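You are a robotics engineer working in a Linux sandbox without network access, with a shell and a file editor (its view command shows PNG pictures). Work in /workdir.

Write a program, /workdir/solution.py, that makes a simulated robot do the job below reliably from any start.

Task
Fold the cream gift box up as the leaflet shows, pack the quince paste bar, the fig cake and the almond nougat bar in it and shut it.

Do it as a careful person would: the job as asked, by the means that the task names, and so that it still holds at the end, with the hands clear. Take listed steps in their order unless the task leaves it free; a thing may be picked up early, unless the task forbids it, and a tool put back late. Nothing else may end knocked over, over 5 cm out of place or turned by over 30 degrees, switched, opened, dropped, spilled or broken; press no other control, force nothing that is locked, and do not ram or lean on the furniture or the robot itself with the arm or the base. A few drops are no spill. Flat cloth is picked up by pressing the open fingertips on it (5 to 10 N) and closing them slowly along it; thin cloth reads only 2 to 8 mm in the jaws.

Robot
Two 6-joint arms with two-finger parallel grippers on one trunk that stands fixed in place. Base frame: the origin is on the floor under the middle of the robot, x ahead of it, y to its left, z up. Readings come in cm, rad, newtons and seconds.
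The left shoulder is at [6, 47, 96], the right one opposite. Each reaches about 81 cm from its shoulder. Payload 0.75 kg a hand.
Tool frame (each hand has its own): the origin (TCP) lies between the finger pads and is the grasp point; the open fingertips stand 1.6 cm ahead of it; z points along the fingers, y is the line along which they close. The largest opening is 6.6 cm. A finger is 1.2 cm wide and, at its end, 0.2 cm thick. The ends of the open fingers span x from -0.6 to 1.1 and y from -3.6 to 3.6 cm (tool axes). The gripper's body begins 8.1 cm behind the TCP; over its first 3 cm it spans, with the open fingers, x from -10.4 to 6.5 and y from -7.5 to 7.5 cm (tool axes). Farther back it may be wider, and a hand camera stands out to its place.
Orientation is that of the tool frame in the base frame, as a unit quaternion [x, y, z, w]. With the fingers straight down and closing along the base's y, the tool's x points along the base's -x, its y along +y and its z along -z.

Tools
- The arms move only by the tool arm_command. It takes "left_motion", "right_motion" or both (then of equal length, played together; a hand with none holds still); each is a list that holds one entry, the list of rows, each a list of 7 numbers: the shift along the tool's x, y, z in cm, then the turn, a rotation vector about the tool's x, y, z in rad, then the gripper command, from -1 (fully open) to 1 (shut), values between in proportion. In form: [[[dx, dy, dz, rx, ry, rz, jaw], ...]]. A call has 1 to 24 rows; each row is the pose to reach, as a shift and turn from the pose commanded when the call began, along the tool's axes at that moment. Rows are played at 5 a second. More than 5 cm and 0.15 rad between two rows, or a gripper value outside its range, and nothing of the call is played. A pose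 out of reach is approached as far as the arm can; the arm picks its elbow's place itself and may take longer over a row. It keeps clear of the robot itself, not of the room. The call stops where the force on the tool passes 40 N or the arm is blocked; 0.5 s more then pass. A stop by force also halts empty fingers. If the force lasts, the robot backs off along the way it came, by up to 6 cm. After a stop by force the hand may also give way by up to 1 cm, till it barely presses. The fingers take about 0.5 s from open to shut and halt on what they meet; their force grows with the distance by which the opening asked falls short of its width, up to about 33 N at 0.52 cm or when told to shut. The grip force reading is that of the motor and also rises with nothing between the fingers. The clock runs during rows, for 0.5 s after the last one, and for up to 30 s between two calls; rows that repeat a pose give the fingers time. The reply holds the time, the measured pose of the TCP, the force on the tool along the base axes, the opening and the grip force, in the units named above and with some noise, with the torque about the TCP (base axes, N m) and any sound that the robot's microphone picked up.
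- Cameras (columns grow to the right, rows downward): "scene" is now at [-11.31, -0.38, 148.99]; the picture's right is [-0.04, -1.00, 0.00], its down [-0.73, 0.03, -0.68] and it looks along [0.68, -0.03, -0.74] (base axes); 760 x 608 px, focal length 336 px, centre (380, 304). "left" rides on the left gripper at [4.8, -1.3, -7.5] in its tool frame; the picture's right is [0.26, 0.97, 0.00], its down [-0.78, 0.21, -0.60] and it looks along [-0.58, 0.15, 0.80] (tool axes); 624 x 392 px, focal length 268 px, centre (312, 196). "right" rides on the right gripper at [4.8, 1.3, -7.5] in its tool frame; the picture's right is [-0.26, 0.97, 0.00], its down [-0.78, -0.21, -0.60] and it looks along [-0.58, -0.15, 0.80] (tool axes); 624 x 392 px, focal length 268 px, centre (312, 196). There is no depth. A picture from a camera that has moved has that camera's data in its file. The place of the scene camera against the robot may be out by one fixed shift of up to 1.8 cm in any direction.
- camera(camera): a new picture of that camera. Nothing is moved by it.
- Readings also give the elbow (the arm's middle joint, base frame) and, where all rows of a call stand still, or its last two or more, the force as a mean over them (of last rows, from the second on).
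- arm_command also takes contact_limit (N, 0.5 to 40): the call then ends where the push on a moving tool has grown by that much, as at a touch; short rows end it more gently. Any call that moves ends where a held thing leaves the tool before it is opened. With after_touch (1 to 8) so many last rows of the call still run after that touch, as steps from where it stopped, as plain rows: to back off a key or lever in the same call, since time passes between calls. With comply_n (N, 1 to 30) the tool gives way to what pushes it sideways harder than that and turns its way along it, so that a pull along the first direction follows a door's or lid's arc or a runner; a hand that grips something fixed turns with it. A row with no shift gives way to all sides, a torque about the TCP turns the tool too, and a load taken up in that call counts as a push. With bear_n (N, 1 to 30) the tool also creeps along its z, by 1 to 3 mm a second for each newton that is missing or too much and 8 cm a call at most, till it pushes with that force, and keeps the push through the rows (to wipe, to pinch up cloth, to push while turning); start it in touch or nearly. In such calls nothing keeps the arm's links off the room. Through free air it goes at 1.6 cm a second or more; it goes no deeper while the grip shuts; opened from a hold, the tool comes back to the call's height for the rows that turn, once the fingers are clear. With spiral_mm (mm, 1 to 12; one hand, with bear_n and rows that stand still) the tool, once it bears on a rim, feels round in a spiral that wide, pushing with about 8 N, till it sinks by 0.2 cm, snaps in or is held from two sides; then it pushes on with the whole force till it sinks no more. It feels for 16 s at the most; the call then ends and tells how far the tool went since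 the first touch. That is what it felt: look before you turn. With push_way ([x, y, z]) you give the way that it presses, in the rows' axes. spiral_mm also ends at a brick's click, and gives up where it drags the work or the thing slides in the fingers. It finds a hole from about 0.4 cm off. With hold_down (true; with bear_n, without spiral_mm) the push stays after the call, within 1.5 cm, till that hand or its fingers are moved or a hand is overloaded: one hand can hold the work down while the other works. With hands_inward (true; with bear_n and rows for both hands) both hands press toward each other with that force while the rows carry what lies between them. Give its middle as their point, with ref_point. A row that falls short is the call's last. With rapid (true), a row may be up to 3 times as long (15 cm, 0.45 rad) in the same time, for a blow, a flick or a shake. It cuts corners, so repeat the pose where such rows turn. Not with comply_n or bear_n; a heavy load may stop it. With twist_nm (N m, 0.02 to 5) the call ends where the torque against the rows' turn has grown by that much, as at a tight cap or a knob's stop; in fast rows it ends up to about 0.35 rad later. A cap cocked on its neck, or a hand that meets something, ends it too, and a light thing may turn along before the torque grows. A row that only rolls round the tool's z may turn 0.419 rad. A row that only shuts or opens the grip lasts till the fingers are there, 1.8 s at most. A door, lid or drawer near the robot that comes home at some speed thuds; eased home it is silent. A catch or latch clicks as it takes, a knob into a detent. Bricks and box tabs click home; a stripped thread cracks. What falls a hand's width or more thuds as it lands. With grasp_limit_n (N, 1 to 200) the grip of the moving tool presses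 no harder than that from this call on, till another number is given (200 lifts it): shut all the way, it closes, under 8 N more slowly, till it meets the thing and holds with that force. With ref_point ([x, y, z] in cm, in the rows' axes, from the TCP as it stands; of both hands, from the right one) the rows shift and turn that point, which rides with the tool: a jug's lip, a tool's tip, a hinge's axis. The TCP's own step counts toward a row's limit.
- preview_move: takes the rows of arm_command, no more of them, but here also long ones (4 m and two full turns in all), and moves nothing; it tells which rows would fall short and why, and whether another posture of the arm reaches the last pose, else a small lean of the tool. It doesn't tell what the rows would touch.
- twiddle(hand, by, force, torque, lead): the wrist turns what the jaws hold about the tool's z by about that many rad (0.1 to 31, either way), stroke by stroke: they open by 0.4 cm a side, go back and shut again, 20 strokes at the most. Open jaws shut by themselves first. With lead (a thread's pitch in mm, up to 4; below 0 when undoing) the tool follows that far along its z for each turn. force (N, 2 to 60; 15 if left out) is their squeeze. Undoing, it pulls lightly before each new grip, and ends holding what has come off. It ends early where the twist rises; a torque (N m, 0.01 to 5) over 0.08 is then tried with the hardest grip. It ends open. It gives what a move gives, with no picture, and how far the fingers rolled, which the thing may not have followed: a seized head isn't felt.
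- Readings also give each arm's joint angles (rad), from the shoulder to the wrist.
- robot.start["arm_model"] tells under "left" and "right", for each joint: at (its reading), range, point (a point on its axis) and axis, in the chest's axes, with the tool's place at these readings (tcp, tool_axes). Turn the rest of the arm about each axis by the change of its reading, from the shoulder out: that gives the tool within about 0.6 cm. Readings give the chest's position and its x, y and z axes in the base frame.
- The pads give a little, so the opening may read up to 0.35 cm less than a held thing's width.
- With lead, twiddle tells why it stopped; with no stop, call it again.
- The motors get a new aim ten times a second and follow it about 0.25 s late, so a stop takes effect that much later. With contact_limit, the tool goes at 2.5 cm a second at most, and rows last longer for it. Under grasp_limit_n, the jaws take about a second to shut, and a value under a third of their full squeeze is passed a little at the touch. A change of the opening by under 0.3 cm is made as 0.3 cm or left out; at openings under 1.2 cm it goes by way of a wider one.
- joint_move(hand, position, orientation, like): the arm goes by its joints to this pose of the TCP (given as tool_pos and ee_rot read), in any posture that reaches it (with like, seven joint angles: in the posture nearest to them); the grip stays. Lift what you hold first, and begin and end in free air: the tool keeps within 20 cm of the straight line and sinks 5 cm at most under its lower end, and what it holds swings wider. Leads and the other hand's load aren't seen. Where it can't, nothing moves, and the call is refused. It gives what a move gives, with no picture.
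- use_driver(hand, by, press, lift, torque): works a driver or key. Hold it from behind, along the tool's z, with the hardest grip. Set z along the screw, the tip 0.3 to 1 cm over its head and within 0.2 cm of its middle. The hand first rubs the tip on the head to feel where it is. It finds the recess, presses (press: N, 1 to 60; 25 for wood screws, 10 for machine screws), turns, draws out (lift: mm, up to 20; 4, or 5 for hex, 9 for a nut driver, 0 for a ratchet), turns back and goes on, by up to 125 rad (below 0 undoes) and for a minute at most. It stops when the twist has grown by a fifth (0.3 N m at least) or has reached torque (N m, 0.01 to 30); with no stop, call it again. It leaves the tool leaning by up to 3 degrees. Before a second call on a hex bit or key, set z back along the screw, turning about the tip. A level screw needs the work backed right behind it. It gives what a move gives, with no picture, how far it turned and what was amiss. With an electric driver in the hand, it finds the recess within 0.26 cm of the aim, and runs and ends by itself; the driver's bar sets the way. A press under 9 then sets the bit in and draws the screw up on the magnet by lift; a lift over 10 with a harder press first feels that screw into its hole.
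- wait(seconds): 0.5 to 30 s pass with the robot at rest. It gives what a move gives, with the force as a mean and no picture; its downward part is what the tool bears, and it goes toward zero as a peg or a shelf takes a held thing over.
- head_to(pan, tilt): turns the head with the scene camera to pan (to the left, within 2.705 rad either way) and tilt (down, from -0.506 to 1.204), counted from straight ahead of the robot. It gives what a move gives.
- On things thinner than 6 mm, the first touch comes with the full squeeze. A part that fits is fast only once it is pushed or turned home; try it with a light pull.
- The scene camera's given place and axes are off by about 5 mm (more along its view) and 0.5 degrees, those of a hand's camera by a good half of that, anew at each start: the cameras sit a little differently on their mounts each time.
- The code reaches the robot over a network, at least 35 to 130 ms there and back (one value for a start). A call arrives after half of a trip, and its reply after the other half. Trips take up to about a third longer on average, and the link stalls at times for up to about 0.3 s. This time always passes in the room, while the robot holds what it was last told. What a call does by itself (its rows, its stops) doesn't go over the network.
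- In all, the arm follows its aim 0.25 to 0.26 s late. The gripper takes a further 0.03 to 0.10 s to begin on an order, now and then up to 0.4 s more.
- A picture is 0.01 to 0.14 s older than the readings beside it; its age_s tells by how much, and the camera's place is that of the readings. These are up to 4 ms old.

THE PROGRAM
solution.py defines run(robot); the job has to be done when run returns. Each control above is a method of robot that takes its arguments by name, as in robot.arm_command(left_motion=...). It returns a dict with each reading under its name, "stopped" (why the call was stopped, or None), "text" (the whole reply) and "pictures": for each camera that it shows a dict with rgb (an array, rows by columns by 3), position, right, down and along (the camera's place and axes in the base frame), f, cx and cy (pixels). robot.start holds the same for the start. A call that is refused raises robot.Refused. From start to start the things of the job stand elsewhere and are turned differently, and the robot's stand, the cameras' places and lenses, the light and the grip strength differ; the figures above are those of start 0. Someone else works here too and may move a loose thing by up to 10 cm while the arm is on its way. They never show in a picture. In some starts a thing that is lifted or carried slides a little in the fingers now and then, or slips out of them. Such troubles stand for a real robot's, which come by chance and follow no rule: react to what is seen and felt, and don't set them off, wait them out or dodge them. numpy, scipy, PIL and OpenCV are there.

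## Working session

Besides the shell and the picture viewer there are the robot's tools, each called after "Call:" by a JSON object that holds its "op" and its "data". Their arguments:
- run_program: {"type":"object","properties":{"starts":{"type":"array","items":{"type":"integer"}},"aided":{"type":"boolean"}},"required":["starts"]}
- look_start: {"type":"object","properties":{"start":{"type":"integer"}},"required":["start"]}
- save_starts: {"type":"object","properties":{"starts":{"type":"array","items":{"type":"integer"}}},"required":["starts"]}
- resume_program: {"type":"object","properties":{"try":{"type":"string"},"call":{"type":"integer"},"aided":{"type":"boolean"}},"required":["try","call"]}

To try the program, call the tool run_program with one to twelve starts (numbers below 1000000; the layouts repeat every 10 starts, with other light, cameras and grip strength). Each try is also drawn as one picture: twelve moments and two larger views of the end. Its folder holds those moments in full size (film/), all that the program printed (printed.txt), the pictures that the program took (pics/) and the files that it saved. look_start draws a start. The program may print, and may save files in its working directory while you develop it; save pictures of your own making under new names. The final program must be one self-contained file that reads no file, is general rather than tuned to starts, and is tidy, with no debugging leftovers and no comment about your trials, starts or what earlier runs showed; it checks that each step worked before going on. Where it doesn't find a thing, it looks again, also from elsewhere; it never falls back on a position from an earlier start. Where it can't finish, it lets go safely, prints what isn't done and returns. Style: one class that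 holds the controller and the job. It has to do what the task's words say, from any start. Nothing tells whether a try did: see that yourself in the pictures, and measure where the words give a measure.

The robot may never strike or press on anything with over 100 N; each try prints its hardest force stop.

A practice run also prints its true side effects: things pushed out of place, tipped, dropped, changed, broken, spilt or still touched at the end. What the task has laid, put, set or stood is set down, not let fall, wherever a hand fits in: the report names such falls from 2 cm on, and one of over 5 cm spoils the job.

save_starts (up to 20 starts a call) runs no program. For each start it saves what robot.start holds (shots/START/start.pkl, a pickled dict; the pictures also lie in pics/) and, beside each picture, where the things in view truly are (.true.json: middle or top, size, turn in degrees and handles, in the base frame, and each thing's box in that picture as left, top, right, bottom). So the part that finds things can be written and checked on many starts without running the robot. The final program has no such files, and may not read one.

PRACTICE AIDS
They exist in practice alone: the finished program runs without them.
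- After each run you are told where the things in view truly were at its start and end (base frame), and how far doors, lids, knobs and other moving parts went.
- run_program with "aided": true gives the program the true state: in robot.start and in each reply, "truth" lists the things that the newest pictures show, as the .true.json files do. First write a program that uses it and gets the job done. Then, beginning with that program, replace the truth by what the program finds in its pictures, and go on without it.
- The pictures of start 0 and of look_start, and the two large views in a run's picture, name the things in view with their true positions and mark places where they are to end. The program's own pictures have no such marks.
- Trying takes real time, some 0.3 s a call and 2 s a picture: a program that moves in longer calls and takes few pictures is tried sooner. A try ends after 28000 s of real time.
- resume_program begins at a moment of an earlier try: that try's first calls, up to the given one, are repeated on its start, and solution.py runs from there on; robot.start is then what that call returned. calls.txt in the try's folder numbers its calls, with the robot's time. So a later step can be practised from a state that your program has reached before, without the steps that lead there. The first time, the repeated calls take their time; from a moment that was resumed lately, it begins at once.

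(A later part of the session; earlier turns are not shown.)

```bash
cd /workdir && cat src/c_fold.py
```

```text
    # ----------------------------------------------------------------------------------- folding

    def box_camera(self, view):
        return self.in_box_frame(self.camera_pose(view), self.origin, self.yaw)

    def in_place(self):
        """Whether the scene camera shows the box, and not the bare table, where the box is thought to be."""
        view = self.take("scene")
        inside = cv2.erode(silhouette(view, self.box_camera(view), self.folds), np.ones((5, 5), np.uint8))
        bare, card = ((view[key] * inside).sum() for key in ("wood", "card"))
        self.bare = bare / (bare + card + 1)
        return bare < 0.12 * (bare + card) + 40

    def confirm(self):
        if not self.in_place():
            raise Failure("the box has moved")

    def locate(self, view):
        """Finds the box in the scene camera after it may have been pushed some way from where it was."""
        camera, margin, best = self.camera_pose(view), 60, None
        for turn in range(-45, 46, 3):
            mask = silhouette(view, self.in_box_frame(camera, self.origin, self.yaw + turn), self.folds)
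            grown = cv2.dilate(mask, np.ones((7, 7), np.uint8))
            x, y, w, h = cv2.boundingRect(grown)
            shape = np.float32(grown)[y:y + h, x:x + w] - 2 * mask[y:y + h, x:x + w]
            wood = np.pad(view["wood"], margin)[y:y + h + 2 * margin, x:x + w + 2 * margin]
            _, score, _, corner = cv2.minMaxLoc(cv2.matchTemplate(wood, shape, cv2.TM_CCORR))
            if best is None or score > best[0]:
                best = (score, turn, np.array(corner) - margin)
        pixel = project(view, camera, self.origin) + best[2]
        self.origin, self.yaw = on_plane(view, camera, pixel, self.origin[2]), self.yaw + best[1]
        self.track([view], reaches=(5, 4, 3, 2))

    def evidence(self, view):
        """For each pixel, how much it speaks for the box being there, and the picture's slopes off the table's edges."""
        pixels = np.dstack(np.mgrid[:view["card"].shape[0], :view["card"].shape[1]][::-1])
        points = on_plane(view, self.camera_pose(view), pixels, self.origin[2])[..., :2]
        corners = self.table[:, 0]
        inside = np.inf
        for a, b in zip(corners, np.roll(corners, -1, 0)):
            inward = unit((b - a)[::-1] * [-1, 1])
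            inside = np.minimum(inside, (points - a) @ inward * np.sign((corners.mean(0) - a) @ inward))
        sign = view["card"] * (inside > 1.5) * (points[..., 0] < self.far - 1) - view["wood"]
        slopes = [gaussian_filter(np.log(view["blue"] + 20), 1.0, order=order) * (abs(inside) > 2) for order in ((0, 1), (1, 0))]
        return sign * (0.25 if view["camera"] in HANDS else 1.0), slopes

    def measure(self, views, names, loose=()):
        """Finds in these views where the box is and how far the named creases, and the loose ones, are folded."""
        def support(trial):
            folds = {**self.folds, **trial}
            return sum((silhouette(view, pose, folds) * sign).sum() + 6 * edge_support(view, slopes, pose, folds, trial)
                       for view, pose, (sign, slopes) in zip(views, poses, signs)) - 0.5 * sum(
                           abs(fold - expected.get(name, 0)) for name, fold in trial.items())

        signs, expected = [self.evidence(view) for view in views], dict(self.folds)
        free = [name for name in loose if name in self.folds and name not in names] + list(names)
        for groups, step in (([[name] for name in free if name not in names] + [names], 6), ([[name] for name in free], 3)):
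            self.locate(views[0])
            poses = [self.box_camera(view) for view in views]
            for group in groups:
                trials = itertools.product(np.arange(0.0, 121, step), repeat=len(group))
                self.folds.update(max((dict(zip(group, trial)) for trial in trials), key=support))
        self.track(views, free, reaches=(5, 3, 2))
        return min(self.folds[name] for name in names)

    def inspect(self, *names):
        """Takes the hands aside and measures the box with all three cameras; returns the least fold of these creases."""
        self.arrive({hand: self.pose(hand, ASIDE, lean(0, 85), OPEN) for hand in HANDS})
        views = [self.take(camera) for camera in ("scene", *HANDS)]
        self.keep(views, names)
        return self.measure(views, names, ("lid",) if self.latched else ("front", "back", "lid"))

    def withdraw(self, hand, *steps):
        """Takes the hand away by these steps in the box frame, without turning it."""
        tip = forward(hand, self.goal[hand])[0]
        ways = np.cumsum([(0, 0, 0), *steps], 0) * [HANDS[hand], 1, 1] @ rz(self.yaw).T
        self.move(hand, *[(tip + way, None, None, np.zeros(3)) for way in ways], step=2.5)

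    def arrive(self, targets):
        """Takes hands to these waypoints; one that has to turn far does so out at the side of the box."""
        aside = {}
        for hand, (tip, axes, jaw, _) in targets.items():
            if abs(inverse(hand, tip, axes) - self.goal[hand])[3:].max() > 0.7:
                aside[hand] = (self.pose(hand, ASIDE, np.eye(3))[0], axes, jaw)
        if aside:
            self.move_both({hand: [(target[0],)] for hand, target in aside.items()}, step=4.0)
            self.fly(aside)
        self.fly(targets)

    def hold_down(self, hand, u, v, axes, jaw=0.0, above=8.0):
        """Presses the fingertips on a flat part of the box."""
        def at(z, force=0.0):
            return self.pose(hand, np.array([u, v, CARD + 0.5 * abs(axes[2, 0]) + z]), axes, jaw, push=-force * UP)
        self.arrive({hand: at(above)})
        self.confirm()
        self.touch(hand, at(1.0), step=2.0, settle=True)
        self.touch(hand, at(0), at(0, HOLD_FORCE), step=0.5)

    def work(self, hand, waypoints, step, share=0.7):
        """Moves one hand while the other holds the box down and takes this share of the push."""
        holder, rows = OTHER[hand], self.rows(hand, waypoints, step)
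        brace = [(self.goal[holder], self.jaw[holder], self.push[holder] * UP - share * push * [1, 1, 0])
                 for _, _, push in rows]
        if not self.play({hand: rows, holder: brace}):
            raise Failure(f"the {hand} hand was stopped")

    def follow(self, hand, waypoints, gain=2.0):
        """Like work, but halts at each waypoint and adds to the push what it takes to keep the soft arm on its way."""
        extra = np.zeros(3)
        for tip, axes, jaw, push in waypoints:
            self.work(hand, [(tip, axes, jaw, push + extra)], 0.7)
            extra = np.clip(extra + gain * (tip - self.where(hand)[0]), -6, 6)

    def prise(self, hand, edge, outward, axes, radius, angle, force):
        """Lifts a flap off the table by the friction of one fingertip, pressed hard against its edge."""
        way = rz(outward) @ [1, 0, 0]

        def at(out, up, push=(0, 0, 0)):
            point = np.array([*edge, 0.2 * np.hypot(*axes[:2, 2])]) + out * way + up * UP
            return self.pose(hand, point, axes, OPEN, way, push)

        def arc(a, push):
            return at(radius * (cosd(a) - 1), radius * sind(a), -push * (cosd(a) * way + sind(a) * UP))

        self.arrive({hand: at(0.9, 4)})
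        self.track([self.take(hand)], reaches=(8, 5, 3, 2), slack=0.3)
        self.move(hand, at(0.85, 0.8), step=1.5, settle=True)
        self.work(hand, [at(0.8, 0), at(0.8, 0, -4 * UP), at(0, 0, -4 * UP)]
                  + [at(0, 0, -4 * UP - force * part * way) for part in (0.2, 0.4, 0.6, 0.8, 1)], 0.25)
        self.work(hand, [at(0, 0, -2 * UP - force * way)] + [arc(a, force) for a in np.linspace(0, angle, 5)], 0.3)
        self.work(hand, [arc(angle, 0), at(1.5, radius * sind(angle))], 1.0)

    def raise_front(self):
        """Prises up the right front ear, slips a finger under it to the front wall and lifts that."""
        axes = lean(-20, 30, 90)

        def at(u, fold, radius=4.6, inward=0.0, force=0.0):
            point = [u, -HALF_DEPTH, 0.15] + rx(-fold) @ [0, -radius, -0.55 * sind(fold)]
            return self.pose("right", point, axes, OPEN, -UP, force * rx(-fold) @ UP - [inward, 0, 0])

        self.hold_down("left", -3.0, -4.9, lean(22, 50))
        self.prise("right", (15.5, -7.9), 0, lean(0, 78, 90), 5.5, 30, 14)
        self.note("prised", "right front ear", cams=["right"])
        self.arrive({"right": self.pose("right", np.array([17.0, -9.7, 3]), axes, OPEN, -UP)})
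        self.move("right", at(16.5, 12, 4.2), settle=True)
        self.work("right", [at(16.2, 0, 4.2), at(10.5, 0), at(10.3, 0, inward=4)], 0.5)
        self.work("right", [at(10.0, 8, inward=7, force=8), at(9.2, 14, inward=7, force=9), at(8.5, 22, inward=6, force=9)], 0.3)
        self.note("under", "front", "right front ear", cams=["right"])
        self.work("right", [at(8.2, fold, inward=2, force=9) for fold in range(30, 61, 10)], 0.8)
        self.note("60", "front", "right front ear", cams=["right"])
        self.work("right", [at(8.2, fold, inward=2, force=9) for fold in range(70, 91, 10)], 0.8)
        self.note("pushed", "front", "right front ear", cams=["right"])
        self.work("right", [at(8.2, 65), at(8.2, 35), at(8.2, 20), at(17, 20)], 2.0)
        self.folds.update({"front": 42.0, "right front ear": 12.0})
        self.withdraw("left", (2, 2, 9), (18, 0, 2))
        self.withdraw("right", (4, 0, 8))

    def on_front(self, hand, fold, jaw, radius=2.9, shift=(0, 0, 0), force=0.0, roll=0.0):
        """The waypoint with the jaws astride the front wall; roll tips the box about its side that is nearer to the hand."""
        pivot = np.array([10.3, 0, 0])
        point = np.add([5.8, -HALF_DEPTH, CARD / 2], shift) + rx(-fold) @ [0, -radius, 0]
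        return self.pose(hand, pivot + ry(roll) @ (point - pivot), ry(roll) @ rx(90 - fold) @ ry(20) @ lean(-90, 90, -90),
                         jaw, push=-force * UP)

    def check_pinch(self, hand, layers=1):
        if self.width(hand) < (layers - 0.75) * CARD:
            raise Failure(f"the {hand} hand has missed the card")

    def pinch_front(self, hand):
        """Takes the box by its front wall and sets it in its place; returns the wall's fold."""
        fold = max(self.folds["front"], 78)
        shift = (0, -3.0 * sind(max(70 - self.folds["front"], 0)), 0)
        jaw, deep = (4.0, 2.8) if self.latched else (5.6, 2.0)
        self.arrive({hand: self.on_front(hand, fold, jaw, 9.0, shift)})
        self.confirm()
        self.touch(hand, self.on_front(hand, fold, jaw, deep, shift), step=1.5)
        self.move(hand, self.on_front(hand, fold, 0.0, deep + 0.4, shift), self.on_front(hand, fold, 0.0, 2.9, shift), hold=2)
        self.note("pinched %.2f" % self.width(hand), "front")
        self.check_pinch(hand)
        self.origin, self.yaw = self.work_place()
        self.touch(hand, self.on_front(hand, fold, 0.0), step=1.0)
        return fold

    def release_front(self, hand, fold):
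        self.move(hand, self.on_front(hand, fold, 0.0), step=1.5)
        self.move(hand, *[self.on_front(hand, fold, 4.0, radius) for radius in (2.9, 2.9, 9.0)])

    def fold_front(self):
        """Bends the front wall far over the floor, so that it springs back to nearly upright."""
        self.move("right", *[self.on_front("right", fold, 0.0, force=4)
                             for fold in np.linspace(self.pinch_front("right"), 140, 7)], hold=1)
        self.note("turned", "front")
        self.move("right", *[self.on_front("right", fold, 0.0) for fold in range(124, 73, -10)])
        self.release_front("right", 76)
        self.folds["front"] = 72.0
        self.note("rest", "front")

    def raise_back(self):
        """Lifts the box by its front wall to get the jaws round a wing of the lid, and swings the back wall up by that."""
        def on_wing(fold, jaw, force=0.0):
            normal, bend = rx(fold) @ UP, np.interp(fold, (15, 60), (35, 18))
            point = rx(fold) @ ([9.2, 11.8, 0] + ry(-bend) @ [0.4, 0, 0]) + [0, HALF_DEPTH, 0]
            axes = rx(min(fold, 85)) @ ry(-bend) @ lean(np.interp(fold, (15, 70), (0, 18)), 0, 90)
            return self.pose("left", point, axes, jaw, -normal, force * normal)

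        def under(u, z):
            return self.pose("left", np.array([u, 17.5, z]), lean(0, 35, 90), 5.6, -UP)

        self.pinch_front("right")
        self.move("right", self.on_front("right", 78, 0.0, shift=9 * UP), step=2.0)
        self.arrive({"left": under(17.5, 3.5)})
        self.check_pinch("right")
        self.move("left", under(16.5, 0.5), under(9.8, 0.5), step=1.5)
        self.note("under", "front", "back", "left wing")
        self.move("right", self.on_front("right", 82, 0.0), step=1.5)
        self.move("left", under(9.8, 1.2), on_wing(8, 0.0), hold=2)
        self.note("pinched %.2f" % self.width("left"), "front", "back", "left wing")
        self.release_front("right", 84)
        self.check_pinch("left")
        self.folds.update({"back": 8.0, "left wing": 30.0})
        self.hold_down("right", 0, -0.5, lean(-10, 55))
        self.work("left", [on_wing(8, 1.5)] + [on_wing(fold, 2.0, force=3) for fold in range(20, 91, 10)], 1.5)
        self.note("pushed", "back", "lid", "left wing")
        self.work("left", [on_wing(fold, 3.0) for fold in range(80, 39, -10)], 2.5)
        self.folds.update({"back": 44.0, "left wing": 18.0})
        self.withdraw("left", (9, 0, 3))
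        self.withdraw("right", (0, 0, 8))

    def fold_back(self):
        """Bends the back wall far over the floor by the lid, so that it springs back to nearly upright."""
        def on_lid(fold, u=8.0, force=0.0):
            normal = rx(fold) @ UP
            point = rx(fold) @ [u, 11.0, -np.interp(fold, (85, 150), (0, 0.6))] + [0, HALF_DEPTH, 0]
            slant, bend = np.interp(fold, (60, 100, 145), (16, 18, 38)), np.interp(fold, (60, 145), (10, 0))
            return self.pose("left", point, rx(min(fold, 85)) @ ry(-bend) @ lean(slant, 0, 90), OPEN, -normal, force * normal)

        start = np.clip(self.folds["back"] - 7, 32, 60)
        self.hold_down("right", 14.5, -1.5, lean(0, 45), 3.4)
        self.arrive({"left": on_lid(start, 18.0)})
        self.work("left", [on_lid(start)] + [on_lid(fold, force=3) for fold in np.linspace(start + 15, 156, 11)]
                  + [on_lid(160, force=9)] * 3, 1.5)
        self.note("pushed", "back", "lid", "left wing", "front")
        self.work("left", [on_lid(fold) for fold in range(150, 69, -10)] + [on_lid(70, 17.5)], 2.5)
        self.folds.update(back=81.0, lid=3.0)
        self.note("back done", "back", "lid", "left wing", "front")
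        self.withdraw("right", (0, 0, 8))

    def fold_ears(self, hand):
        """Pushes the ears on one side far inward, while the other hand holds the box down by its flat side."""
        self.hold_down(OTHER[hand], 14.0, 0.0, lean(0, 45), OPEN)
        for wall, side in (("back", 1), ("front", -1)):
            def at(angle, reach=3.9):
                turn, shift = panel_frames({**self.folds, f"right {wall} ear": angle})[f"right {wall} ear"]
                point = [9.98 + reach, side * np.interp(angle, (40, 150), (8.9, 7.1)), -0.15]
                return self.pose(hand, turn @ point + shift, lean(-10 * side, 34, 25 - 10 * side))
            self.arrive({hand: at(-25, 8.5)})
            self.work(hand, [at(-25, 4.6)] + [at(angle) for angle in range(-10, 156, 15)], 1.0)
            self.note("pushed", wall, f"{hand} {wall} ear")
            self.work(hand, [at(angle) for angle in (120, 95, 70)] + [at(50, 9)], 2.0)
            self.folds[f"{hand} {wall} ear"] = 75.0
        self.withdraw(OTHER[hand], (0, 0, 8))

    def on_side(self, hand, folds, elevation, jaw, finger, radius, force=0.0, drag=0.0):
        """The waypoint with one fingertip on the outside of a side's inner wall, at these folds of its three creases."""
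        turn, shift = panel_frames(dict(zip(("right outer", "right top", "right inner"), folds)))["right inner"]
        axes = rx(np.interp(elevation, (45, 62, 85), (0, 7, 21))) @ lean(0, elevation, 90)
        return self.pose(hand, turn @ [16.3 + radius, -1.4, -0.1] + shift, axes, jaw, finger * np.array([1, 0, -1]),
                         turn @ [drag, 0, force])

    def hold_ears(self, hand):
        """Reaches across the box, sweeps the far ears inward and holds the box down by its floor between them."""
        def at(u, z, jaw, force=0.0):
            return self.pose(hand, np.array([-u, 0.9, z]), lean(0, 60) @ rx(20), jaw, push=-force * UP)

        self.arrive({hand: at(14.8, 9, 4.0)})
        self.touch(hand, at(14.8, 3.5, 4.0), at(13, 2.3, 4.0), at(10.5, 1.8, 2.5), at(8.7, 1.3, 1.5), step=0.8, settle=True)
        self.touch(hand, at(8.7, 0.7, 1.5), at(8.7, 0.7, 1.5, HOLD_FORCE), step=0.5)

    def raise_side(self, hand):
        """Tips the box by its front wall to get a finger under a side, sets it down again and swings the side upright.

        Once the walls are fixed, the ears lie on the side and would jam it, so the other hand sweeps them in.
        """
        names = [f"{hand} {part}" for part in ("outer", "top", "inner", "front ear", "back ear")] + ["front", "back"]
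        holder = OTHER[hand]

        def under(u):
            return self.pose(hand, np.array([u, -1.4, 0.7]), lean(0, 28, 90), OPEN, -UP)

        def at(folds, jaw=2.6, radius=3.2, force=0.0):
            return self.on_side(hand, folds, 33, jaw, 1, radius, force)

        fold = self.pinch_front(holder)
        self.move(holder, self.on_front(holder, fold, 0.0, shift=1.2 * UP, roll=5), step=1.0, settle=True)
        self.arrive({hand: self.pose(hand, np.array([27.0, -1.4, 4.0]), lean(0, 28, 90), OPEN, -UP)})
        self.check_pinch(holder)
        self.touch(hand, under(25.5), under(19.2), step=1.5)
        self.note("under", *names[:3], "front")
        self.move(holder, self.on_front(holder, fold + 3, 0.0), self.on_front(holder, fold + 3, 0.0, force=HOLD_FORCE), step=0.8)
        if self.latched:
            self.move(hand, at((7, 9, 15), 0.0), step=0.8, hold=3)
            self.note("nipped %.2f" % self.width(hand), *names)
            self.check_pinch(hand)
            self.release_front(holder, fold)
            self.hold_ears(holder)
        self.note("down", *names)
        self.work(hand, [at((outer, outer / 12, outer / 12), force=2) for outer in range(10, 91, 10)], 1.5)
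        self.note("up", *names)
        self.work(hand, [at((outer, 0, 0)) for outer in (70, 50, 35)] + [at((33, 0, 0), radius=9.5)], 2.5)
        self.folds[f"{hand} outer"] = 43.0
        if self.latched:
            self.withdraw(holder, (1, 0, 7))
        else:
            self.release_front(holder, fold)
        self.withdraw(hand, (0, 0, 6))

    def roll_side(self, hand):
        """Pushes a side upright with one finger, just above its top strip so that the strip bends first."""
        names = [f"{hand} {part}" for part in ("outer", "top", "inner")] + ["front", "back"]

        def at(folds, radius, force=0.0, drag=0.0):
            return self.on_side(hand, folds, 35, 4.2, -1, radius, force, drag)

        start = (np.clip(self.folds[f"{hand} outer"] - 9, 28, 34), 0, 0)
        self.arrive({hand: at(start, 9.5)})
        if self.folds.get(f"{hand} inner", 0) > 30:
            self.work(hand, [at(start, 4.0)] + [at((outer, 46, 25), 1.9) for outer in range(45, 91, 15)], 1.0)
            self.note(f"upright {self.tipbox(hand)}", *names)
        else:
            self.work(hand, [at(start, 2.0)] + [at((outer, 5, 5), 2.9 - outer / 53, 3) for outer in range(45, 91, 15)], 1.5)
            self.note(f"upright {self.tipbox(hand)}", *names)
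            self.follow(hand, [at((90, top, 8 + top / 3), 1.2, 11, top / 6) for top in (8, 16, 26, 36, 46)], gain=4.0)
        self.work(hand, [(None, None, None, -10 * UP)], 0.3)
        self.note(f"level {self.tipbox(hand)} {np.linalg.norm(self.where(hand)[0] - forward(hand, self.goal[hand])[0]):.2f}", *names)
        if HANDS[hand] * self.in_box(hand)[0] > 10.9:
            raise Failure(f"the top of the {hand} side has not bent")
        self.folds.update({f"{hand} outer": 89.0, f"{hand} top": 46.0, f"{hand} inner": 25.0,
                           f"{hand} front ear": 89.0, f"{hand} back ear": 89.0})

    def lock_side(self, hand, rocking):
        """Rolls the inner wall down over the ears, squeezes it upright and slides its tabs into their slots.

        While the top strip is being pressed down, the other hand passes through the waypoints in rocking.
        """
        names = [f"{hand} {part}" for part in ("outer", "top", "inner")] + ["front", "back"]

        def at(top, inner, elevation, jaw, radius, force=0.0, drag=0.0):
            return self.on_side(hand, (90, top, inner), elevation, jaw, -1, radius, force, drag)

        if not self.move_both({hand: [at(66, 28, 31, 4.2, 1.0, 14, 4), at(98, 22, 29, 4.2, 1.0, 20, 16)], OTHER[hand]: rocking},
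                              step=0.3, hold=1):
            self.move_both({hand: [at(98, 22, 29, 4.2, 1.0, 14, 10)], OTHER[hand]: rocking}, step=0.3)
        self.note(f"top {self.tipbox(hand)}", *names)
        self.move(hand, at(85, 30, 40, 4.5, 1.0, 10, 6), at(85, 35, 88, 4.5, 1.3, 8, 6), step=0.5)
        self.note(f"turned {self.tipbox(hand)}", *names)
        self.move(hand, at(98, 36, 90, 4.5, 1.6, 7, 6), at(98, 44, 93, 4.5, 2.8, 4, 4),
                  at(98, 53, 97, 4.2, 4.1, 2, 3), at(98, 58, 97, 3.8, 4.1, 2), step=0.3)
        self.note("astride", *names)
        self.move(hand, at(84, 80, 97, 2.8, 4.1, 0, -2), at(68, 103, 97, 2.0, 4.1, 0, -2), step=0.3)
        self.move(hand, (*at(64, 116, 97, 1.45, 4.1)[:2], 0.0, np.zeros(3)), hold=4)
        self.note("squeezed %.2f" % self.width(hand), *names)
        if not 2 * CARD < self.width(hand) < 5 * CARD:
            raise Failure(f"the {hand} side has not rolled over its ears")
        tip, axes, _, _ = at(70, 110, 92, 1.0, 3.0)
        for grip in (8, 12, 16, 16):
            self.move(hand, (tip, axes, None, np.zeros(3)), hold=3, step=0.2, grasp_limit_n=3)
            self.move(hand, (tip,), hold=3, grasp_limit_n=grip)
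            self.note("gripped %.2f %s" % (self.width(hand), self.tipbox(hand)), *names)
            self.move(hand, (tip - 0.3 * UP, None, None, -1.7 * grip * UP), hold=2, step=0.2)
            if self.clicks < 2:
                self.move(OTHER[hand], *rocking)
            self.note("slid %.2f %s" % (self.width(hand), self.tipbox(hand)), *names)
            if self.clicks >= 2:
                break
        self.move(hand, (tip, None, 3.0, np.zeros(3)), hold=2, grasp_limit_n=200)
        self.move(hand, (tip + 5 * UP, None, 4.0), (tip + 8 * UP, None, OPEN), step=2.0)
        self.note("released", *names)

    def press_ears(self, hand):
        """Holds the front and back walls upright by laying a finger across the top edge of either ear.

        Returns waypoints that rock the hand, so that at some moment it bears on both ears alike.
        """
        names = ["front", "back", f"{hand} front ear", f"{hand} back ear"]

        def at(fold, ear, above=0.0, force=0.0, tilt=0.0):
            frames = [panel_frames({"back": wall, "right back ear": ear})["right back ear"] for wall in (fold, max(fold, 73))]
            back, front = (turn @ [13.9, 10.13, CARD / 2] + shift for turn, shift in frames)
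            axes = lean(0, 30, tilt)
            return self.pose(hand, (back + front * [1, -1, 1]) / 2 + above * UP + axes @ [-1.0, 0, 2.0], axes,
                             back[1] + front[1] - 1.4, push=-force * UP)

        start = np.clip(self.folds["back"], 58, 70)
        self.arrive({hand: at(start, 79, 4)})
        self.move(hand, at(start, 79, 1), step=1.5, settle=True)
        self.move(hand, at(start, 79), at(start, 79, force=10), step=0.5)
        self.move(OTHER[hand], (forward(OTHER[hand], self.goal[OTHER[hand]])[0] + 0.4 * UP, None, None, -2 * UP), step=0.2)
        self.note(f"touch {self.tipbox(hand)}", *names, "left top", cams=[hand])
        self.move(hand, *[at(fold, ear, force=14) for fold, ear in np.linspace((start, 79), (86, 83), 9)])
        self.note(f"drawn {self.tipbox(hand)}", *names, cams=[hand])
        self.move(hand, at(90, 86, force=18), step=0.2, hold=1)
        self.note(f"pressed {self.tipbox(hand)} {rz(-self.yaw)@(forward(hand,self.goal[hand])[0]-self.origin)} {self.width(hand)}", *names, "left top", cams=[hand])
        self.folds.update(front=90.0, back=89.0)
        return [at(90, 86, force=18, tilt=tilt) for tilt in (5, 10, 14, 7, 0, -7, -14, -10, -5, 0)]

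    def close_side(self, hand):
        """Rolls a side over the ears and latches it; for the first one, the other hand holds the walls upright."""
        holder, self.clicks = OTHER[hand], 0
        self.pinch_front(holder)
        self.move(holder, *[self.on_front(holder, 91, 0.0, force=force) for force in (0, HOLD_FORCE)], step=0.5)
        self.folds["front"] = 90.0
        self.note("held", "front", "back")
        self.roll_side(hand)
        if self.latched:
            self.lock_side(hand, [self.on_front(holder, 91, 0.0, force=HOLD_FORCE)])
            self.release_front(holder, 89)
        else:
            self.release_front(holder, 86)
            self.note("let go", "front", "back", f"{hand} outer", f"{hand} top")
            self.lock_side(hand, self.press_ears(holder))
            self.withdraw(holder, (0, -1, 9))

    def side_latched(self, hand):
        """Whether a side stays upright by itself; one that has not latched springs back, with its creases half bent."""
        outer, top, inner = parts = [f"{hand} {part}" for part in ("outer", "top", "inner")]
        if self.clicks >= 2:
            self.folds.update(zip(parts, (90.0, 80.0, 99.0)))
            if self.inspect(outer) > 80:
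                self.latched.add(hand)
                self.folds.update(zip(parts, (90.0, 80.0, 99.0)), front=88.0, back=88.0)
                return True
        self.folds.update(zip(parts, (50.0, 15.0, 50.0)))
        self.inspect(outer, inner)
        return False
```

```bash
cd /workdir && cat src/d_pack.py src/f_job.py src/z_dev.py; cat dev/full.py dev/shut.py dev/mk.py dev/d.sh
```

```text
    # ----------------------------------------------------------------------------------- packets

    def see_packet(self, name, view, near=(42.0, 0.0), span=58.0):
        """The packet's x, y and yaw, or None."""
        pose, top = self.camera_pose(view), self.origin[2] + PACKET[2]
        score, place = match_packet(view, pose, name, np.array([*near[:2], top]), span, 0.5, range(0, 180, 15), self.far)
        if score > 0.8:
            score, place = match_packet(view, pose, name, np.array([*place[:2], top]), 1.0, 0.1,
                                        place[2] + np.arange(-15, 16, 1.5), self.far)
        return place if score > 1.0 else None

    def find_packets(self, names):
        """Finds these packets on the table with the scene camera; for one that is hidden, the hands go and look as well."""
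        found = {}
        for spot in (None, (27, -42), (38, -22), (48, -36), (24, -26)):
            if spot:
                self.fly({hand: (*self.room_pose(hand, (*spot, 25), -165, 80), OPEN) for hand in HANDS})
            for camera in ("scene", *HANDS) if spot else ("scene",):
                view = self.take(camera)
                places = {name: self.see_packet(name, view) for name in names if name not in found}
                found.update({name: place for name, place in places.items() if place is not None})
                if len(found) == len(names):
                    return found
        raise Failure(" and ".join(f"the {name}" for name in names if name not in found) + " cannot be found")

    def look_into_box(self):
        """The u of each packet whose wrapper shows in the opening of the box."""
        self.park()
        view = self.take("scene")
        self.locate(view)
        u, v = np.mgrid[-9:9:0.2, -5:5:0.2]
        seen = colours(view, self.box_camera(view), np.dstack([u, v, 0 * u + 5.3]))
        return {name: u[mask].mean() for name in WRAPPERS if (mask := has_hue(name, *seen)).mean() > 0.012}

    def clear_of_leaflet(self, tip, axes):
        x, y, _ = (tip + (HAND_CORNERS - TIP) @ axes.T).T
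        return not ((x > self.far - 1.5) & (abs(y) < 30)).any()

    def can_take(self, hand, way):
        """Whether the arm can come down to the first of these (tip, axes), pass through them all and rise from the last."""
        try:
            q = np.array([[inverse(hand, tip + [dx, 0, z], axes) for tip, axes in way] for dx, z in ((-0.4, 0), (-0.4, 10), (0.6, 10))])
        except OutOfReach:
            return False
        return (abs(np.diff(q, axis=1)).max() < 1.0 and abs(q[..., 5]).max() < 2.8 and q[..., 1].max() < 1.12
                and q[..., 4].min() > 0.25 and all(self.clear_of_leaflet(*pose) for pose in way)
                and self.can_follow(hand, [q[1, 0], *q[0], q[1, -1]]))

    def plan_carry(self, hand, place, target, holds, onward=()):
        """Waypoints from the packet's place to the target, with the first of these holds that the arm can keep.

        The arm must also be able to go on from over the target to the points in onward.
        """
        least = wrap(target[2] - place[2], 180)
        for hold, turn in itertools.product(holds, (least, least - np.copysign(180, least))):
            start, end = (np.array([*point[:2], self.origin[2] + grasp_height(hold)]) for point in (place, target))
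            way = [(start + part * (end - start) + 2.5 * UP, rz(target[2] - (1 - part) * turn) @ hold)
                   for part in np.linspace(0, 1, 6)]
            way = [(start, way[0][1]), *way, (end, way[-1][1])]
            if self.can_take(hand, way[:-1] + [(point, way[-1][1]) for point in onward or [end]]):
                return way
        return None

    def rake(self, hand, name, place):
        """Draws a packet that no grip can reach some way toward the middle of the hand's room, with both fingertips behind it."""
        wanted = np.degrees(np.arctan2(np.copysign(36, place[1]) - place[1], 42 - place[0]))
        quarter = round((wanted - place[2]) / 90)
        heading = place[2] + 90 * quarter
        forth = rz(heading) @ [1, 0, 0]
        behind = np.array([*place[:2], self.origin[2] + 1.0]) - PACKET[quarter % 2] / 2 * forth
        for elevation, roll in itertools.product((70, 60, 50, 85, 100, 115, 130), (0, 180)):
            axes = lean(heading, elevation, roll)
            first, last = behind - 2.8 * forth, behind + 5.0 * forth
            if self.can_take(hand, [(first, axes), (last, axes)]):
                self.fly({hand: (first + 9.5 * UP, axes, 3.0)})
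                self.touch(hand, (first + 2 * UP,), step=2.0, settle=True)
                self.touch(hand, (first,), (last,), (last - 1.5 * forth,), step=0.8)
                self.move(hand, (last - 1.5 * forth + 9.5 * UP,), step=2.0)
                return
        raise Failure(f"the {name} is out of reach")

    def pick(self, hand, name, place, axes):
        """Looks at the packet from close by and takes it gently by its long sides; False if it is not there."""
        def over(height):
            return np.array([*place[:2], self.origin[2] + height])

        self.fly({hand: (over(10.5), axes, OPEN)})
        for _ in range(4):
            self.move(hand, (over(5), axes, OPEN), step=2.0, settle=True)
            seen = self.see_packet(name, self.take(hand), place, 7.0)
            if seen is None or abs(wrap(seen[2] - place[2], 180)) > 12:
                break
            axes, shift, place = rz(wrap(seen[2] - place[2], 180)) @ axes, np.hypot(*(seen - place)[:2]), seen
            if shift < 1.2:
                if (self.move(hand, (over(3), axes), (over(grasp_height(axes)),), step=1.0, settle=True)
                        and self.move(hand, (None, None, 0.0), hold=7, grasp_limit_n=3.5)
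                        and abs(self.width(hand) - PACKET[1]) < 0.7):
                    return True
                break
        self.move(hand, (None, None, OPEN), (forward(hand, self.goal[hand])[0] + 9 * UP,), grasp_limit_n=200)
        return False

    def carry(self, hand, name, place, way, over_box=()):
        """Takes a packet from its place along the way, and on over the box if that is still there, and sets it down.

        Returns False if it did not get there.
        """
        if not self.pick(hand, name, place, way[0][1]):
            return False
        lifted = forward(hand, self.goal[hand])[0] + way[1][0] - way[0][0]
        held = self.move(hand, (lifted,), *way[2:-1], step=2.0, settle=True) and self.width(hand) > PACKET[1] - 0.6
        if held and over_box and self.in_place():
            way = over_box
            held = self.move(hand, *way[:-1], step=2.0, settle=True) and self.width(hand) > PACKET[1] - 0.6
        held = (held and self.move(hand, (np.minimum(way[-2][0], way[-1][0] + 1.5 * UP),), step=1.0, settle=True)
                and self.move(hand, way[-1], step=0.5, hold=1))
        self.move(hand, (None, None, max(self.width(hand), PACKET[1]) + 0.6), hold=2)
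        self.move(hand, (forward(hand, self.goal[hand])[0] + 9 * UP,), step=2.0)
        self.move(hand, (None, None, OPEN), grasp_limit_n=200)
        return held

    def lay_aside(self, name, places, failures):
        """Carries a packet to a free spot at the side; after failures it tries other holds."""
        holds = [rz(flip) @ rx(tilt) @ ry(slant) @ FINGERS_DOWN
                 for tilt in (0, 7, -7) for slant in (0, 15, -15, 30, -30) for flip in (0, 180)]
        place = places[name]
        hand = "left" if place[1] > 0 else "right"
        spots = [np.array([x, *np.copysign((46, 50), place[1])]) for x in range(34, 57)]
        spot = min(spots, key=lambda spot: abs(spot[0] - place[0]) + 100 * sum(
            max(0, 11 - np.hypot(*(spot - places[other])[:2])) for other in places if other != name))
        way = self.plan_carry(hand, place, spot, holds[2 * failures:] + holds[:2 * failures])
        try:
            if way and failures % 3 < 2:
                return self.carry(hand, name, place, way)
            self.rake(hand, name, place)
        except Failure as trouble:
            print(f"laying the {name} aside: {trouble}")
            self.back_off()
        return failures % 3 < 2 and not way

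    def clear_room(self, names):
        """Lays these packets out of the way of the hands and of the blank, turned so that they can be carried into the box."""
        failures = dict.fromkeys(names, 0)
        for _ in range(12):
            places = self.find_packets(names)
            astray = [name for name, (x, y, yaw) in places.items()
                      if not (42 < abs(y) < 52 and 31 < x < 59 and abs(wrap(yaw - np.copysign(50, y), 180)) < 20)]
            if not astray:
                return places
            failures[astray[0]] += not self.lay_aside(astray[0], places, failures[astray[0]])
            self.park()
        raise Failure("the packets could not be laid out of the way")

    def pack(self):
        """Lays the packets side by side in the box."""
        for _ in range(9):
            packed = self.look_into_box()
            if len(packed) == len(WRAPPERS):
                return
            places = self.clear_room([name for name in WRAPPERS if name not in packed])
            name = max(places, key=lambda name: places[name][1])
            hand = "left" if places[name][1] > 0 else "right"
            slot = max(SLOTS, key=lambda u: min([3.0] + [abs(u - other) for other in packed.values()]))
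            hold = rz(-90) @ lean(-90, 75, 180)
            beside, inside = (self.at([u, v, grasp_height(hold)]) for u, v in ((HANDS[hand] * 23.0, 0.0), (slot, 0.35)))
            onward = [beside + 6.9 * UP, inside + 6.9 * UP, inside + CARD * UP]
            way = self.plan_carry(hand, places[name], np.array([*beside[:2], self.yaw + 90]), [hold], onward)
            if not way:
                raise Failure(f"the {name} cannot be carried into the box")
            self.carry(hand, name, places[name], way, [(point,) for point in onward])
            self.withdraw(hand, (16, -3, 2))
        raise Failure("the packets could not all be packed")

    # --------------------------------------------------------------------------------------- job

    def back_off(self):
        """Lets go of whatever the hands touch and draws them back along their fingers, then upward."""
        paths = {}
        for hand in HANDS:
            self.resync(hand)
            tip, axes = self.where(hand)
            jaw = min(self.width(hand) + 1.5, OPEN)
            for back in (8, 5, 2, 0):
                try:
                    paths[hand] = self.rows(hand, [(tip, axes, jaw), (tip,), (tip - back * axes[:, 2],),
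                                                   (tip - back * axes[:, 2] + back * UP,)], 1.5)
                    break
                except OutOfReach:
                    continue
        self.play(paths, grasp_limit_n=200)

    def recentre(self, slack):
        """Brings the box back to its place if it has been pushed more than this far from there."""
        origin, yaw = self.work_place()
        if np.linalg.norm(self.origin - origin) > slack or abs(wrap(self.yaw - yaw)) > 3 * slack:
            if self.folds.get("front", 0) > 22:
                self.release_front("right", self.pinch_front("right"))
                self.inspect("front")
            else:
                self.park()
                self.place_blank()

    def achieve(self, goal, step, check):
        """Does a step, and repeats it until the check finds that it has worked."""
        for _ in range(4):
            try:
                step()
            except Failure as trouble:
                print(f"{goal}: {trouble}")
                self.back_off()
            if check():
                return
        raise Failure(f"{goal} did not work")

    def on_box(self, goal, step, check, slack=2.2):
        self.achieve(goal, lambda: self.recentre(slack) or step(), check)

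    def fold_up(self):
        self.on_box("raising the front wall", self.raise_front, lambda: self.inspect("front") > 22)
        self.on_box("folding the front wall", self.fold_front, lambda: self.inspect("front") > 54, slack=7.0)
        self.on_box("raising the back wall", self.raise_back, lambda: self.inspect("back") > 32)
        self.on_box("folding the back wall", self.fold_back, lambda: self.inspect("back") > 62)
        for hand in HANDS:
            self.on_box(f"folding the {hand} ears", lambda: self.fold_ears(hand),
                        lambda: self.inspect(f"{hand} front ear", f"{hand} back ear") > 55, slack=1.5)
        for hand in HANDS:
            self.on_box(f"raising the {hand} side", lambda: self.raise_side(hand), lambda: self.inspect(f"{hand} outer") > 28)
            self.on_box(f"latching the {hand} side", lambda: self.close_side(hand), lambda: self.side_latched(hand))

    def do_job(self):
        self.achieve("laying out the work", self.prepare, lambda: self.ready)
        self.fold_up()
        self.on_box("packing", self.pack, lambda: len(self.look_into_box()) == len(WRAPPERS))
        self.folds["tuck"] = 0.0
        self.inspect("lid")
        self.on_box("shutting", self.shut, self.is_shut)
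        self.park()


import os, pickle, base64, time, traceback
np.set_printoptions(precision=2,suppress=True,linewidth=200)
def short(n): return n.replace('right ','R').replace('left ','L').replace('front ear','fe').replace('back ear','be')
class Counter:
    def __init__(s,r,n): s.r=r; s.n=n; s.start=r.start; s.Refused=r.Refused; s.T={}; s.seen=[]; s.fresh=set(); s.f=open('log.txt','w'); s.note(r.start)
    def note(s,r):
        if r.get('truth') and r.get('pictures'):
            s.seen=[]
            for t in r['truth']:
                n=t['name'].replace('cream gift box ','').replace('cream gift box','box').replace(' wall','').replace('lid wing','wing').replace(' flap',''); s.T[n]=t; s.seen.append(n); s.fresh.add(n)
    def __getattr__(s,k):
        def f(**kw):
            s.n+=1; r=getattr(s.r,k)(**kw)
            if k=='preview_move': return r
            if k!='camera': s.fresh=set()
            s.note(r)
            extra=[l for l in r.get('text','').split('\n') if l.strip() and not l.startswith(('stops so','t:','left_','right_','chest','head','left joints','right joints','truth'))]
            if k!='camera' and (extra or r.get('stopped')): print(f'   #{s.n} TEXT',str(extra)[:300],file=s.f); s.f.flush()
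            return r
        return f
class Dev(BoxPacker):
    def log(s,*a): print(f"#{s.robot.n} {s.reading['t']:.0f}s",*a,file=s.robot.f); s.robot.f.flush()
    def mark(s,name):
        name=name.replace('the ','').replace(' ','_')
        while os.path.exists(f'state_{name}.pkl') and not getattr(s,'dry',0): name+='+'
        st={k:v for k,v in s.__dict__.items() if k not in('robot','reading','dry','VERB','note') and not callable(v)}
        pickle.dump((s.robot.n,st),open(f'state_{name}.pkl','wb')); s.log('MARK',name)
    def truth(s,tag='',cam='scene',take=True):
        if take: s.take(cam)
        T=s.robot.T
        if 'box' in T:
            b=T['box']; s.log('TRUE',tag,b['centre'],b['yaw'],b['tilt'],{n:round(T[n]['now']) for n in s.robot.seen if 'now' in T[n] and abs(T[n]['now'])>1.5})
    def note(s,tag,*names,cams=('scene',)):
        for c in cams: s.robot.camera(camera=c)
        T=s.robot.T
        def derive():
            b=T.get('box',{})
            for w,sg in (('front',-1),('back',1)):
                if w in s.robot.fresh or not b or b['centre']==0: continue
                es=[]
                for h in HANDS:
                    n=f'{h} {w} ear'
                    if n in s.robot.fresh:
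                        v=sg*(rz(-b['yaw'])@(np.array(T[n]['centre'])-b['centre']))[1]-5.75; bb=2.75*sind(T[n]['now'])
                        es.append(np.degrees(np.arccos(np.clip(v/np.hypot(2.68,bb),-1,1))-np.arctan2(bb,2.68)))
                if es: T[w]={'now':np.mean(es)+0.0,'derived':1}; s.robot.fresh.add(w)
        for c in HANDS:
            if any(n not in s.robot.fresh for n in names): derive()
            if any(n not in s.robot.fresh for n in names): s.robot.camera(camera=c)
        derive(); b=T.get('box',{})
        s.log('  ',tag,' '.join(short(n)+':'+(('~' if 'derived' in T[n] else '')+str(round(T[n]['now'])) if n in s.robot.fresh else '?') for n in names),'box',b.get('centre'),b.get('yaw'),*(['tilt',b['tilt']] if b.get('tilt') else []),'F',np.int32(rz(-s.yaw)@s.reading['left_contact_force']),np.int32(rz(-s.yaw)@s.reading['right_contact_force']))
    def keep(s,views,names):
        if getattr(s,'dry',0): return
        st={k:s.__dict__[k] for k in('origin','yaw','folds','offset','mount_error','far','table')}
        pickle.dump(([{k:(np.uint8(v.clip(0,255)) if k in('red','green','blue','card','wood') else v) for k,v in w.items() if k!='slopes'} for w in views],names,st,{n:s.robot.T[n] for n in s.robot.fresh}),open(f'insp_{s.robot.n}.pkl','wb'))
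    def inspect(s,*names): r=super().inspect(*names); s.report('INSPECT',names+('front','back')); return r
    def achieve(s,goal,step,check):
        done=s.__dict__.setdefault('done',[])
        if goal in done: return
        def chk():
            ok=check()
            if ok: done.append(goal)
            s.mark(goal+('' if ok else ' failed')); return ok
        super().achieve(goal,step,chk)
    def report(s,tag,free):
        T=s.robot.T; b=T.get('box')
        if b and b['centre']!=0: s.log('  ',tag,'at',s.origin[:2].round(1),'err',s.origin[:2]-b['centre'][:2],round(s.yaw-b['yaw'],1),' '.join(f"{short(k)}:{s.folds.get(k,0):.0f}/{round(T[k]['now']) if k in s.robot.fresh else '?'}" for k in s.folds if k in free or k in s.robot.fresh and abs(T[k]['now']-s.folds[k])>7))
    VERB=False; DATA=[]
    def play(s,paths,**k):
        ok=super().play(paths,**k)
        for h in paths: s.DATA.append((h,s.aim[h].copy(),s.joints(h),s.reading[h+'_contact_force'],s.reading.get(h+'_torque'),s.push[h]))
        return ok
    def work(s,h,*a,**k):
        super().work(h,*a,**k)
        if s.VERB:
            t,R=s.where(h); g,G=forward(h,s.goal[h]); B=rz(-s.yaw)
            s.log('      w goal',B@(g-s.origin),'err',B@(t-g),'rot',np.round(B@np.degrees(to_rotvec(R@G.T)),1),'push',np.round(B@s.push[h]),'F',np.round(B@s.reading[h+'_contact_force']),'holder err',B@(s.where(OTHER[h])[0]-forward(OTHER[h],s.goal[OTHER[h]])[0]),np.round(B@s.reading[OTHER[h]+'_contact_force']))
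    def see_packet(s,name,view,*a):
        p=super().see_packet(name,view,*a); t=s.robot.T.get(name)
        if p is None: s.log('   see',name[:3],view['camera'],'None',t and t['centre'])
        elif t and a: s.log('   see',name[:3],view['camera'],'err',p[:2]-t['centre'][:2],round(wrap(p[2]-t['yaw'],180),1))
        return p
    def pick(s,hand,name,*a):
        ok=super().pick(hand,name,*a); s.log('pick',name[:3],ok,'width',s.width(hand),'grip',s.reading.get(hand+'_grip_force')); return ok
    def in_place(s):
        ok=super().in_place()
        if not ok: s.truth('MOVED bare %.2f'%s.bare,take=False)
        elif s.bare>0.06: s.log('   confirm bare %.2f'%s.bare)
        return ok
    def look_into_box(s):
        r=super().look_into_box(); s.log('   in box',{k[:3]:round(v,1) for k,v in r.items()}); return r
    def carry(s,hand,name,place,way,*a):
        ok=super().carry(hand,name,place,way,*a); s.robot.camera(camera='scene'); t=s.robot.T.get(name,{}); s.log('carry',name[:3],ok,place,'->',way[-1][0][:2],'tilt %.0f slant %.0f lift %.1f'%(*np.degrees(np.arcsin(way[0][1][2,[1,0]])),(way[1][0]-way[0][0])[2]),'true',t.get('centre'),t.get('yaw'),t.get('tilt')); return ok
    def tipbox(s,h): return rz(-s.yaw)@(s.where(h)[0]-s.origin)
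    def calibrate(s):
        t=time.process_time(); fit=super().calibrate()
        s.log('CAL n',{c:sum(x['camera']==c for x in s.sightings) for c in s.mount_error},'chi %.2f max %.1f'%(np.sqrt(np.mean(fit.fun[30:]**2)),abs(fit.fun).max()),'box',s.origin,round(s.yaw,1),'cpu %.1f'%(time.process_time()-t))
        s.truth('cal',take=False)
    def drag(s,points,middle,turn):
        s.log('DRAG from',s.origin[:2],round(s.yaw),'turn %.0f'%turn,'to',middle[:2],{h:p[:2].tolist() for h,p in points.items()},'far',s.far); super().drag(points,middle,turn)
def run(robot):
    n,st=pickle.loads(base64.b64decode(STATE)) if STATE else (0,{})
    b=Dev(Counter(robot,n)); b.__dict__.update(st); b.VERB=False
    b.__dict__.setdefault('latched',set())
    import builtins; globals()['print']=lambda *a,**k: builtins.print(*a,**k) if k else b.log('PRINT',*a)
    try: script(b)
    except Exception: b.log('FAILED',traceback.format_exc()[-700:])
def script(b):
    b.do_job(); b.note('END','lid','tuck','left wing','right wing')
def script(b):
    b.folds['tuck']=0.0; b.inspect('lid')
    b.on_box("shutting", b.shut, lambda: b.is_shut() or 1)
# usage: mk.py script.py [run state]
import sys,glob,base64,pickle
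parts=sorted(glob.glob('/workdir/src/[a-z]_*.py')); st=''
if len(sys.argv)>2:
    d=glob.glob('/workdir/runs/'+sys.argv[2]+'*')[0]; raw=open(f'{d}/state_{sys.argv[3]}.pkl','rb').read(); st=base64.b64encode(raw).decode(); print(d.split('/')[-1],'call',pickle.loads(raw)[0])
src=''.join(open(p).read() for p in parts)+f'\nSTATE={st!r}\n'+open(sys.argv[1]).read()
compile(src,'solution.py','exec'); open('/workdir/solution.py','w').write(src)
# dry run summary: worst clearance per function
python3 dev/dry.py 2>&1 | python3 -c "
import sys,re,collections
W=collections.OrderedDict()
for l in sys.stdin:
    if not l.startswith('#'): print(l.rstrip()[:200]); continue
    p=l.split(); fn=p[1].replace('<lambda>/','')
    for t in p[3:]:
        pass
    for m in re.finditer(r'(\S+\|[a-zA-Z. 0-9]+):(\S+?)@',' '.join(p[3:])):
        k,v=m.group(1),m.group(2); d=W.setdefault(fn,{})
        try: v=float(v); d[k]=min(v,d.get(k,9))
        except ValueError: d[k]=v
for f,d in W.items(): print(f,' '.join(f'{k}:{v}' for k,v in d.items())[:220])
"; grep -E "PRINT|FAILED" /tmp/dry/log.txt
```

```bash
cd /workdir && cat /tmp/src_076/e_shut.py; ls /tmp/src_076 dev start0 start0/pics
```

```text
    # ---------------------------------------------------------------------------------- shutting

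    def on_lid(self, hand, fold, point, axes, jaw=0.0, finger=(0, 0, 0), push=(0, 0, 0)):
        """A waypoint that rides on the lid: point and axes are counted from its hinge, with the lid upright."""
        return self.pose(hand, LID_HINGE + rx(fold) @ point, rx(fold) @ axes, jaw, rx(fold) @ finger, push)

    def on_tuck(self, lid, fold, jaw, back=0.0, push=(0, 0, 0)):
        """The right hand's waypoint with its jaws astride the tuck flap, or that far back from there."""
        axes = rx(fold) @ lean(0, 24, 180)
        point = [4.8, -0.15, 11.17] + rx(fold) @ [0, 0, 1.9] - back * axes[:, 2]
        return self.on_lid("right", lid, point, axes, jaw, push=push)

    def hold_tuck(self):
        """Pinches the tuck flap, sets the lid upright by it and holds the box down."""
        lid, fold = self.folds["lid"], self.folds.get("tuck", 0.0)
        self.arrive({"right": self.on_tuck(lid, fold, 5.0, 8.0)})
        self.confirm()
        self.touch("right", self.on_tuck(lid, fold, 5.0), step=1.5, settle=True)
        self.move("right", self.on_tuck(lid, fold, 0.0), hold=3)
        self.note("pinched %.2f" % self.width("right"), "lid", "tuck")
        self.check_pinch("right")
        self.move("right", *[self.on_tuck(part * lid, part * fold, 0.0, push=-10 * (1 - part) * UP)
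                             for part in np.linspace(1, 0, 7)], step=1.0)
        self.folds.update(lid=0.0, tuck=0.0)
        self.note("held", "lid", "tuck", "left wing")

    def on_flap(self, hand, crease, outward, axes, fold, radius, force=0.0):
        """The waypoint with the front finger on the back of a flap of the lid, and the other one behind the lid."""
        normal = cosd(fold) * FRONT - sind(fold) * outward
        point = crease + radius * (cosd(fold) * outward + sind(fold) * FRONT) - 0.3 * normal
        return self.on_lid(hand, 0, point, axes, np.clip(1.2 - point[1], 0, OPEN), FRONT, force * normal)

    def fold_tuck(self):
        """Creases the pinched tuck flap far forward and lets go of it."""
        self.work("right", [self.on_tuck(0, fold, 0.0, push=3 * rx(fold) @ FRONT) for fold in range(0, 61, 10)], 1.0)
        self.note("60", "lid", "tuck")
        self.work("right", [self.on_tuck(0, fold, 0.0, push=3 * rx(fold) @ FRONT) for fold in range(70, 126, 11)], 1.0)
        self.note("125", "lid", "tuck")
        self.work("right", [self.on_tuck(0, fold, 0.0) for fold in range(115, 54, -15)], 1.0)
        self.move("right", self.on_tuck(0, 55, 3.0), self.on_tuck(0, 55, 3.0), self.on_tuck(0, 55, 3.0, 8.0), step=2.0)
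        self.folds["tuck"] = 55.0
        self.note("rest", "lid", "tuck")

    def fold_wing(self, hand):
        """Pushes a wing forward from behind and keeps it pinched flat against the lid."""
        def at(fold, radius=3.0, force=0.0):
            return self.on_flap(hand, np.array([9.2, 0, 7.2]), np.array([1, 0, 0]), lean(0, 20, 180), fold, radius, force)

        self.arrive({hand: at(-18, 8.0)})
        self.work(hand, [at(-30), at(-5)], 0.7)
        self.follow(hand, [at(fold, force=min(2 + fold / 20, 4.5)) for fold in range(10, 166, 14)])
        self.note("165", "lid", f"{hand} wing")
        self.work(hand, [self.on_wing(hand, 0, np.zeros(3))] * 4, 0.6)
        self.note("flat %.2f" % self.width(hand), "lid", f"{hand} wing", "tuck")
        self.check_pinch(hand, 2)
        self.folds[f"{hand} wing"] = 103.0
        self.move(hand, (None, None, None, -12 * UP))

    def let_go_lid(self, hand):
        """Opens the jaws that hold the lid's edge a little and draws them out to the side."""
        tip, axes = forward(hand, self.goal[hand])
        self.move(hand, *[(tip - back * axes[:, 2], axes, jaw, np.zeros(3))
                          for back, jaw in ((0, 1.8), (0, 1.8), (3, 2.2), (6, 3.0), (11, 3.0))], step=1.0)

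    def on_wing(self, hand, fold, push):
        """The waypoint with a flat wing and the lid between the jaws."""
        return self.on_lid(hand, fold, [6.2, -0.15, 7.2], lean(0, 20, 180), push=push)

    def lower_lid(self):
        """Swings the lid half shut with both wings held flat, so that they come down inside the side walls."""
        self.move_both({hand: [self.on_wing(hand, fold, -8 * UP) for fold in range(0, 46, 5)] for hand in HANDS}, step=1.0)
        self.folds["lid"] = 45.0
        self.note("half", "lid", "tuck")
        self.let_go_lid("right")
        self.note("right out", "lid", "right wing")

    def tuck_in(self):
        """The left hand lowers the lid while the right one holds the tuck flap in, so that it passes behind the front wall."""
        axes = lean(-85, 47)

        def behind(lid, fold, radius=3.2, force=0.0):
            normal = rx(lid + fold) @ FRONT
            point = LID_HINGE + rx(lid) @ [-3.0, 0, 11.17] + rx(lid + fold) @ [0, 0.45, radius]
            return self.pose("right", point, axes, push=force * normal)

        def on_top(lid, above=0.0, force=0.0):
            return self.pose("right", LID_HINGE + rx(lid) @ [0, 0.5 + above, 9.6], axes, push=-force * UP)

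        def both(steps):
            self.move_both({"right": [behind(lid, fold, np.interp(lid, (60, 71), (3.2, 2.6)), 7) for lid, fold in steps],
                            "left": [self.on_wing("left", lid, -5 * UP - 5 * rx(lid + fold) @ FRONT) for lid, fold in steps]},
                           step=9.0)

        self.arrive({"right": behind(45, 15, 5.5)})
        self.move("right", behind(45, 30, 3.6), behind(45, 50), step=0.8)
        self.note("touch", "lid", "tuck")
        both([(45, fold) for fold in range(55, 121, 5)])
        self.note("bent", "lid", "tuck")
        both([(lid, 120) for lid in range(47, 62, 2)])
        self.note("61", "lid", "tuck")
        both([(lid, 120) for lid in range(62, 71)])
        self.note("70", "lid", "tuck")
        self.move_both({"right": [behind(70, 100, 2.4), behind(70, 65, 2.2), behind(70, 10, 2.0), on_top(70, 1.8), on_top(70)],
                        "left": [self.on_wing("left", 70, -5 * UP)]}, step=0.8)
        self.note("on top", "lid", "tuck")
        self.let_go_lid("left")
        self.note("left out", "lid", "tuck", "left wing")
        self.move("right", on_top(80, force=4), on_top(90, force=4), step=0.4)
        self.note("90", "lid", "tuck")
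        self.move("right", on_top(90, force=18), hold=2)
        self.note("home", "lid", "tuck")
        self.withdraw("right", (0, 0, 3), (0, 0, 6))
        self.folds.update({"lid": 90.0, "tuck": 90.0, "left wing": 90.0})
        self.note("free", "lid", "tuck", "left wing", "right wing")

    def shut(self):
        self.hold_tuck()
        self.fold_wing("left")
        self.fold_tuck()
        self.fold_wing("right")
        self.lower_lid()
        self.mark("half")
        self.tuck_in()
        self.withdraw("left", (4, 0, 8))
/tmp/src_076:
a_head.py
b_core.py
c_fold.py
d_pack.py
e_shut.py
f_job.py
z_dev.py

dev:
base.py
base2.py
d.sh
dat.py
dry.py
e1.py
e2.py
e3.py
e4.py
e4b.py
e5.py
e6.py
e7.py
e8.py
edge.py
end.py
fing.pkl
full.py
geo.py
geo2.py
hand.py
i2.py
insp.py
last.sh
left.py
logs.sh
mk.py
mont.py
off.py
ov.py
p1.py
p2.py
p3.py
pk.py
pk2.py
pk3.py
pk4.py
pk5.py
s1.py
s10.py
s11.py
s12.py
s13.py
s14.py
s15.py
s16.py
s17.py
s18.py
s19.py
s2.py
s20.py
s21.py
s22.py
s23.py
s24.py
s25.py
s26.py
s27.py
s3.py
s4.py
s5.py
s6.py
s7.py
s8.py
s9.py
sc.py
scan.py
scan2.py
shut.py
side.py
stiff.py
t1.py
t10.py
t11.py
t12.py
t13.py
t14.py
t2.py
t3.py
t4.py
t5.py
t6.py
t7.py
t8.py
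t9.py
tips.py
tr.py
vis0.py
z.py

start0:
pics

start0/pics:
000_left.json
000_left.png
000_right.json
000_right.png
000_scene.json
000_scene.png
```

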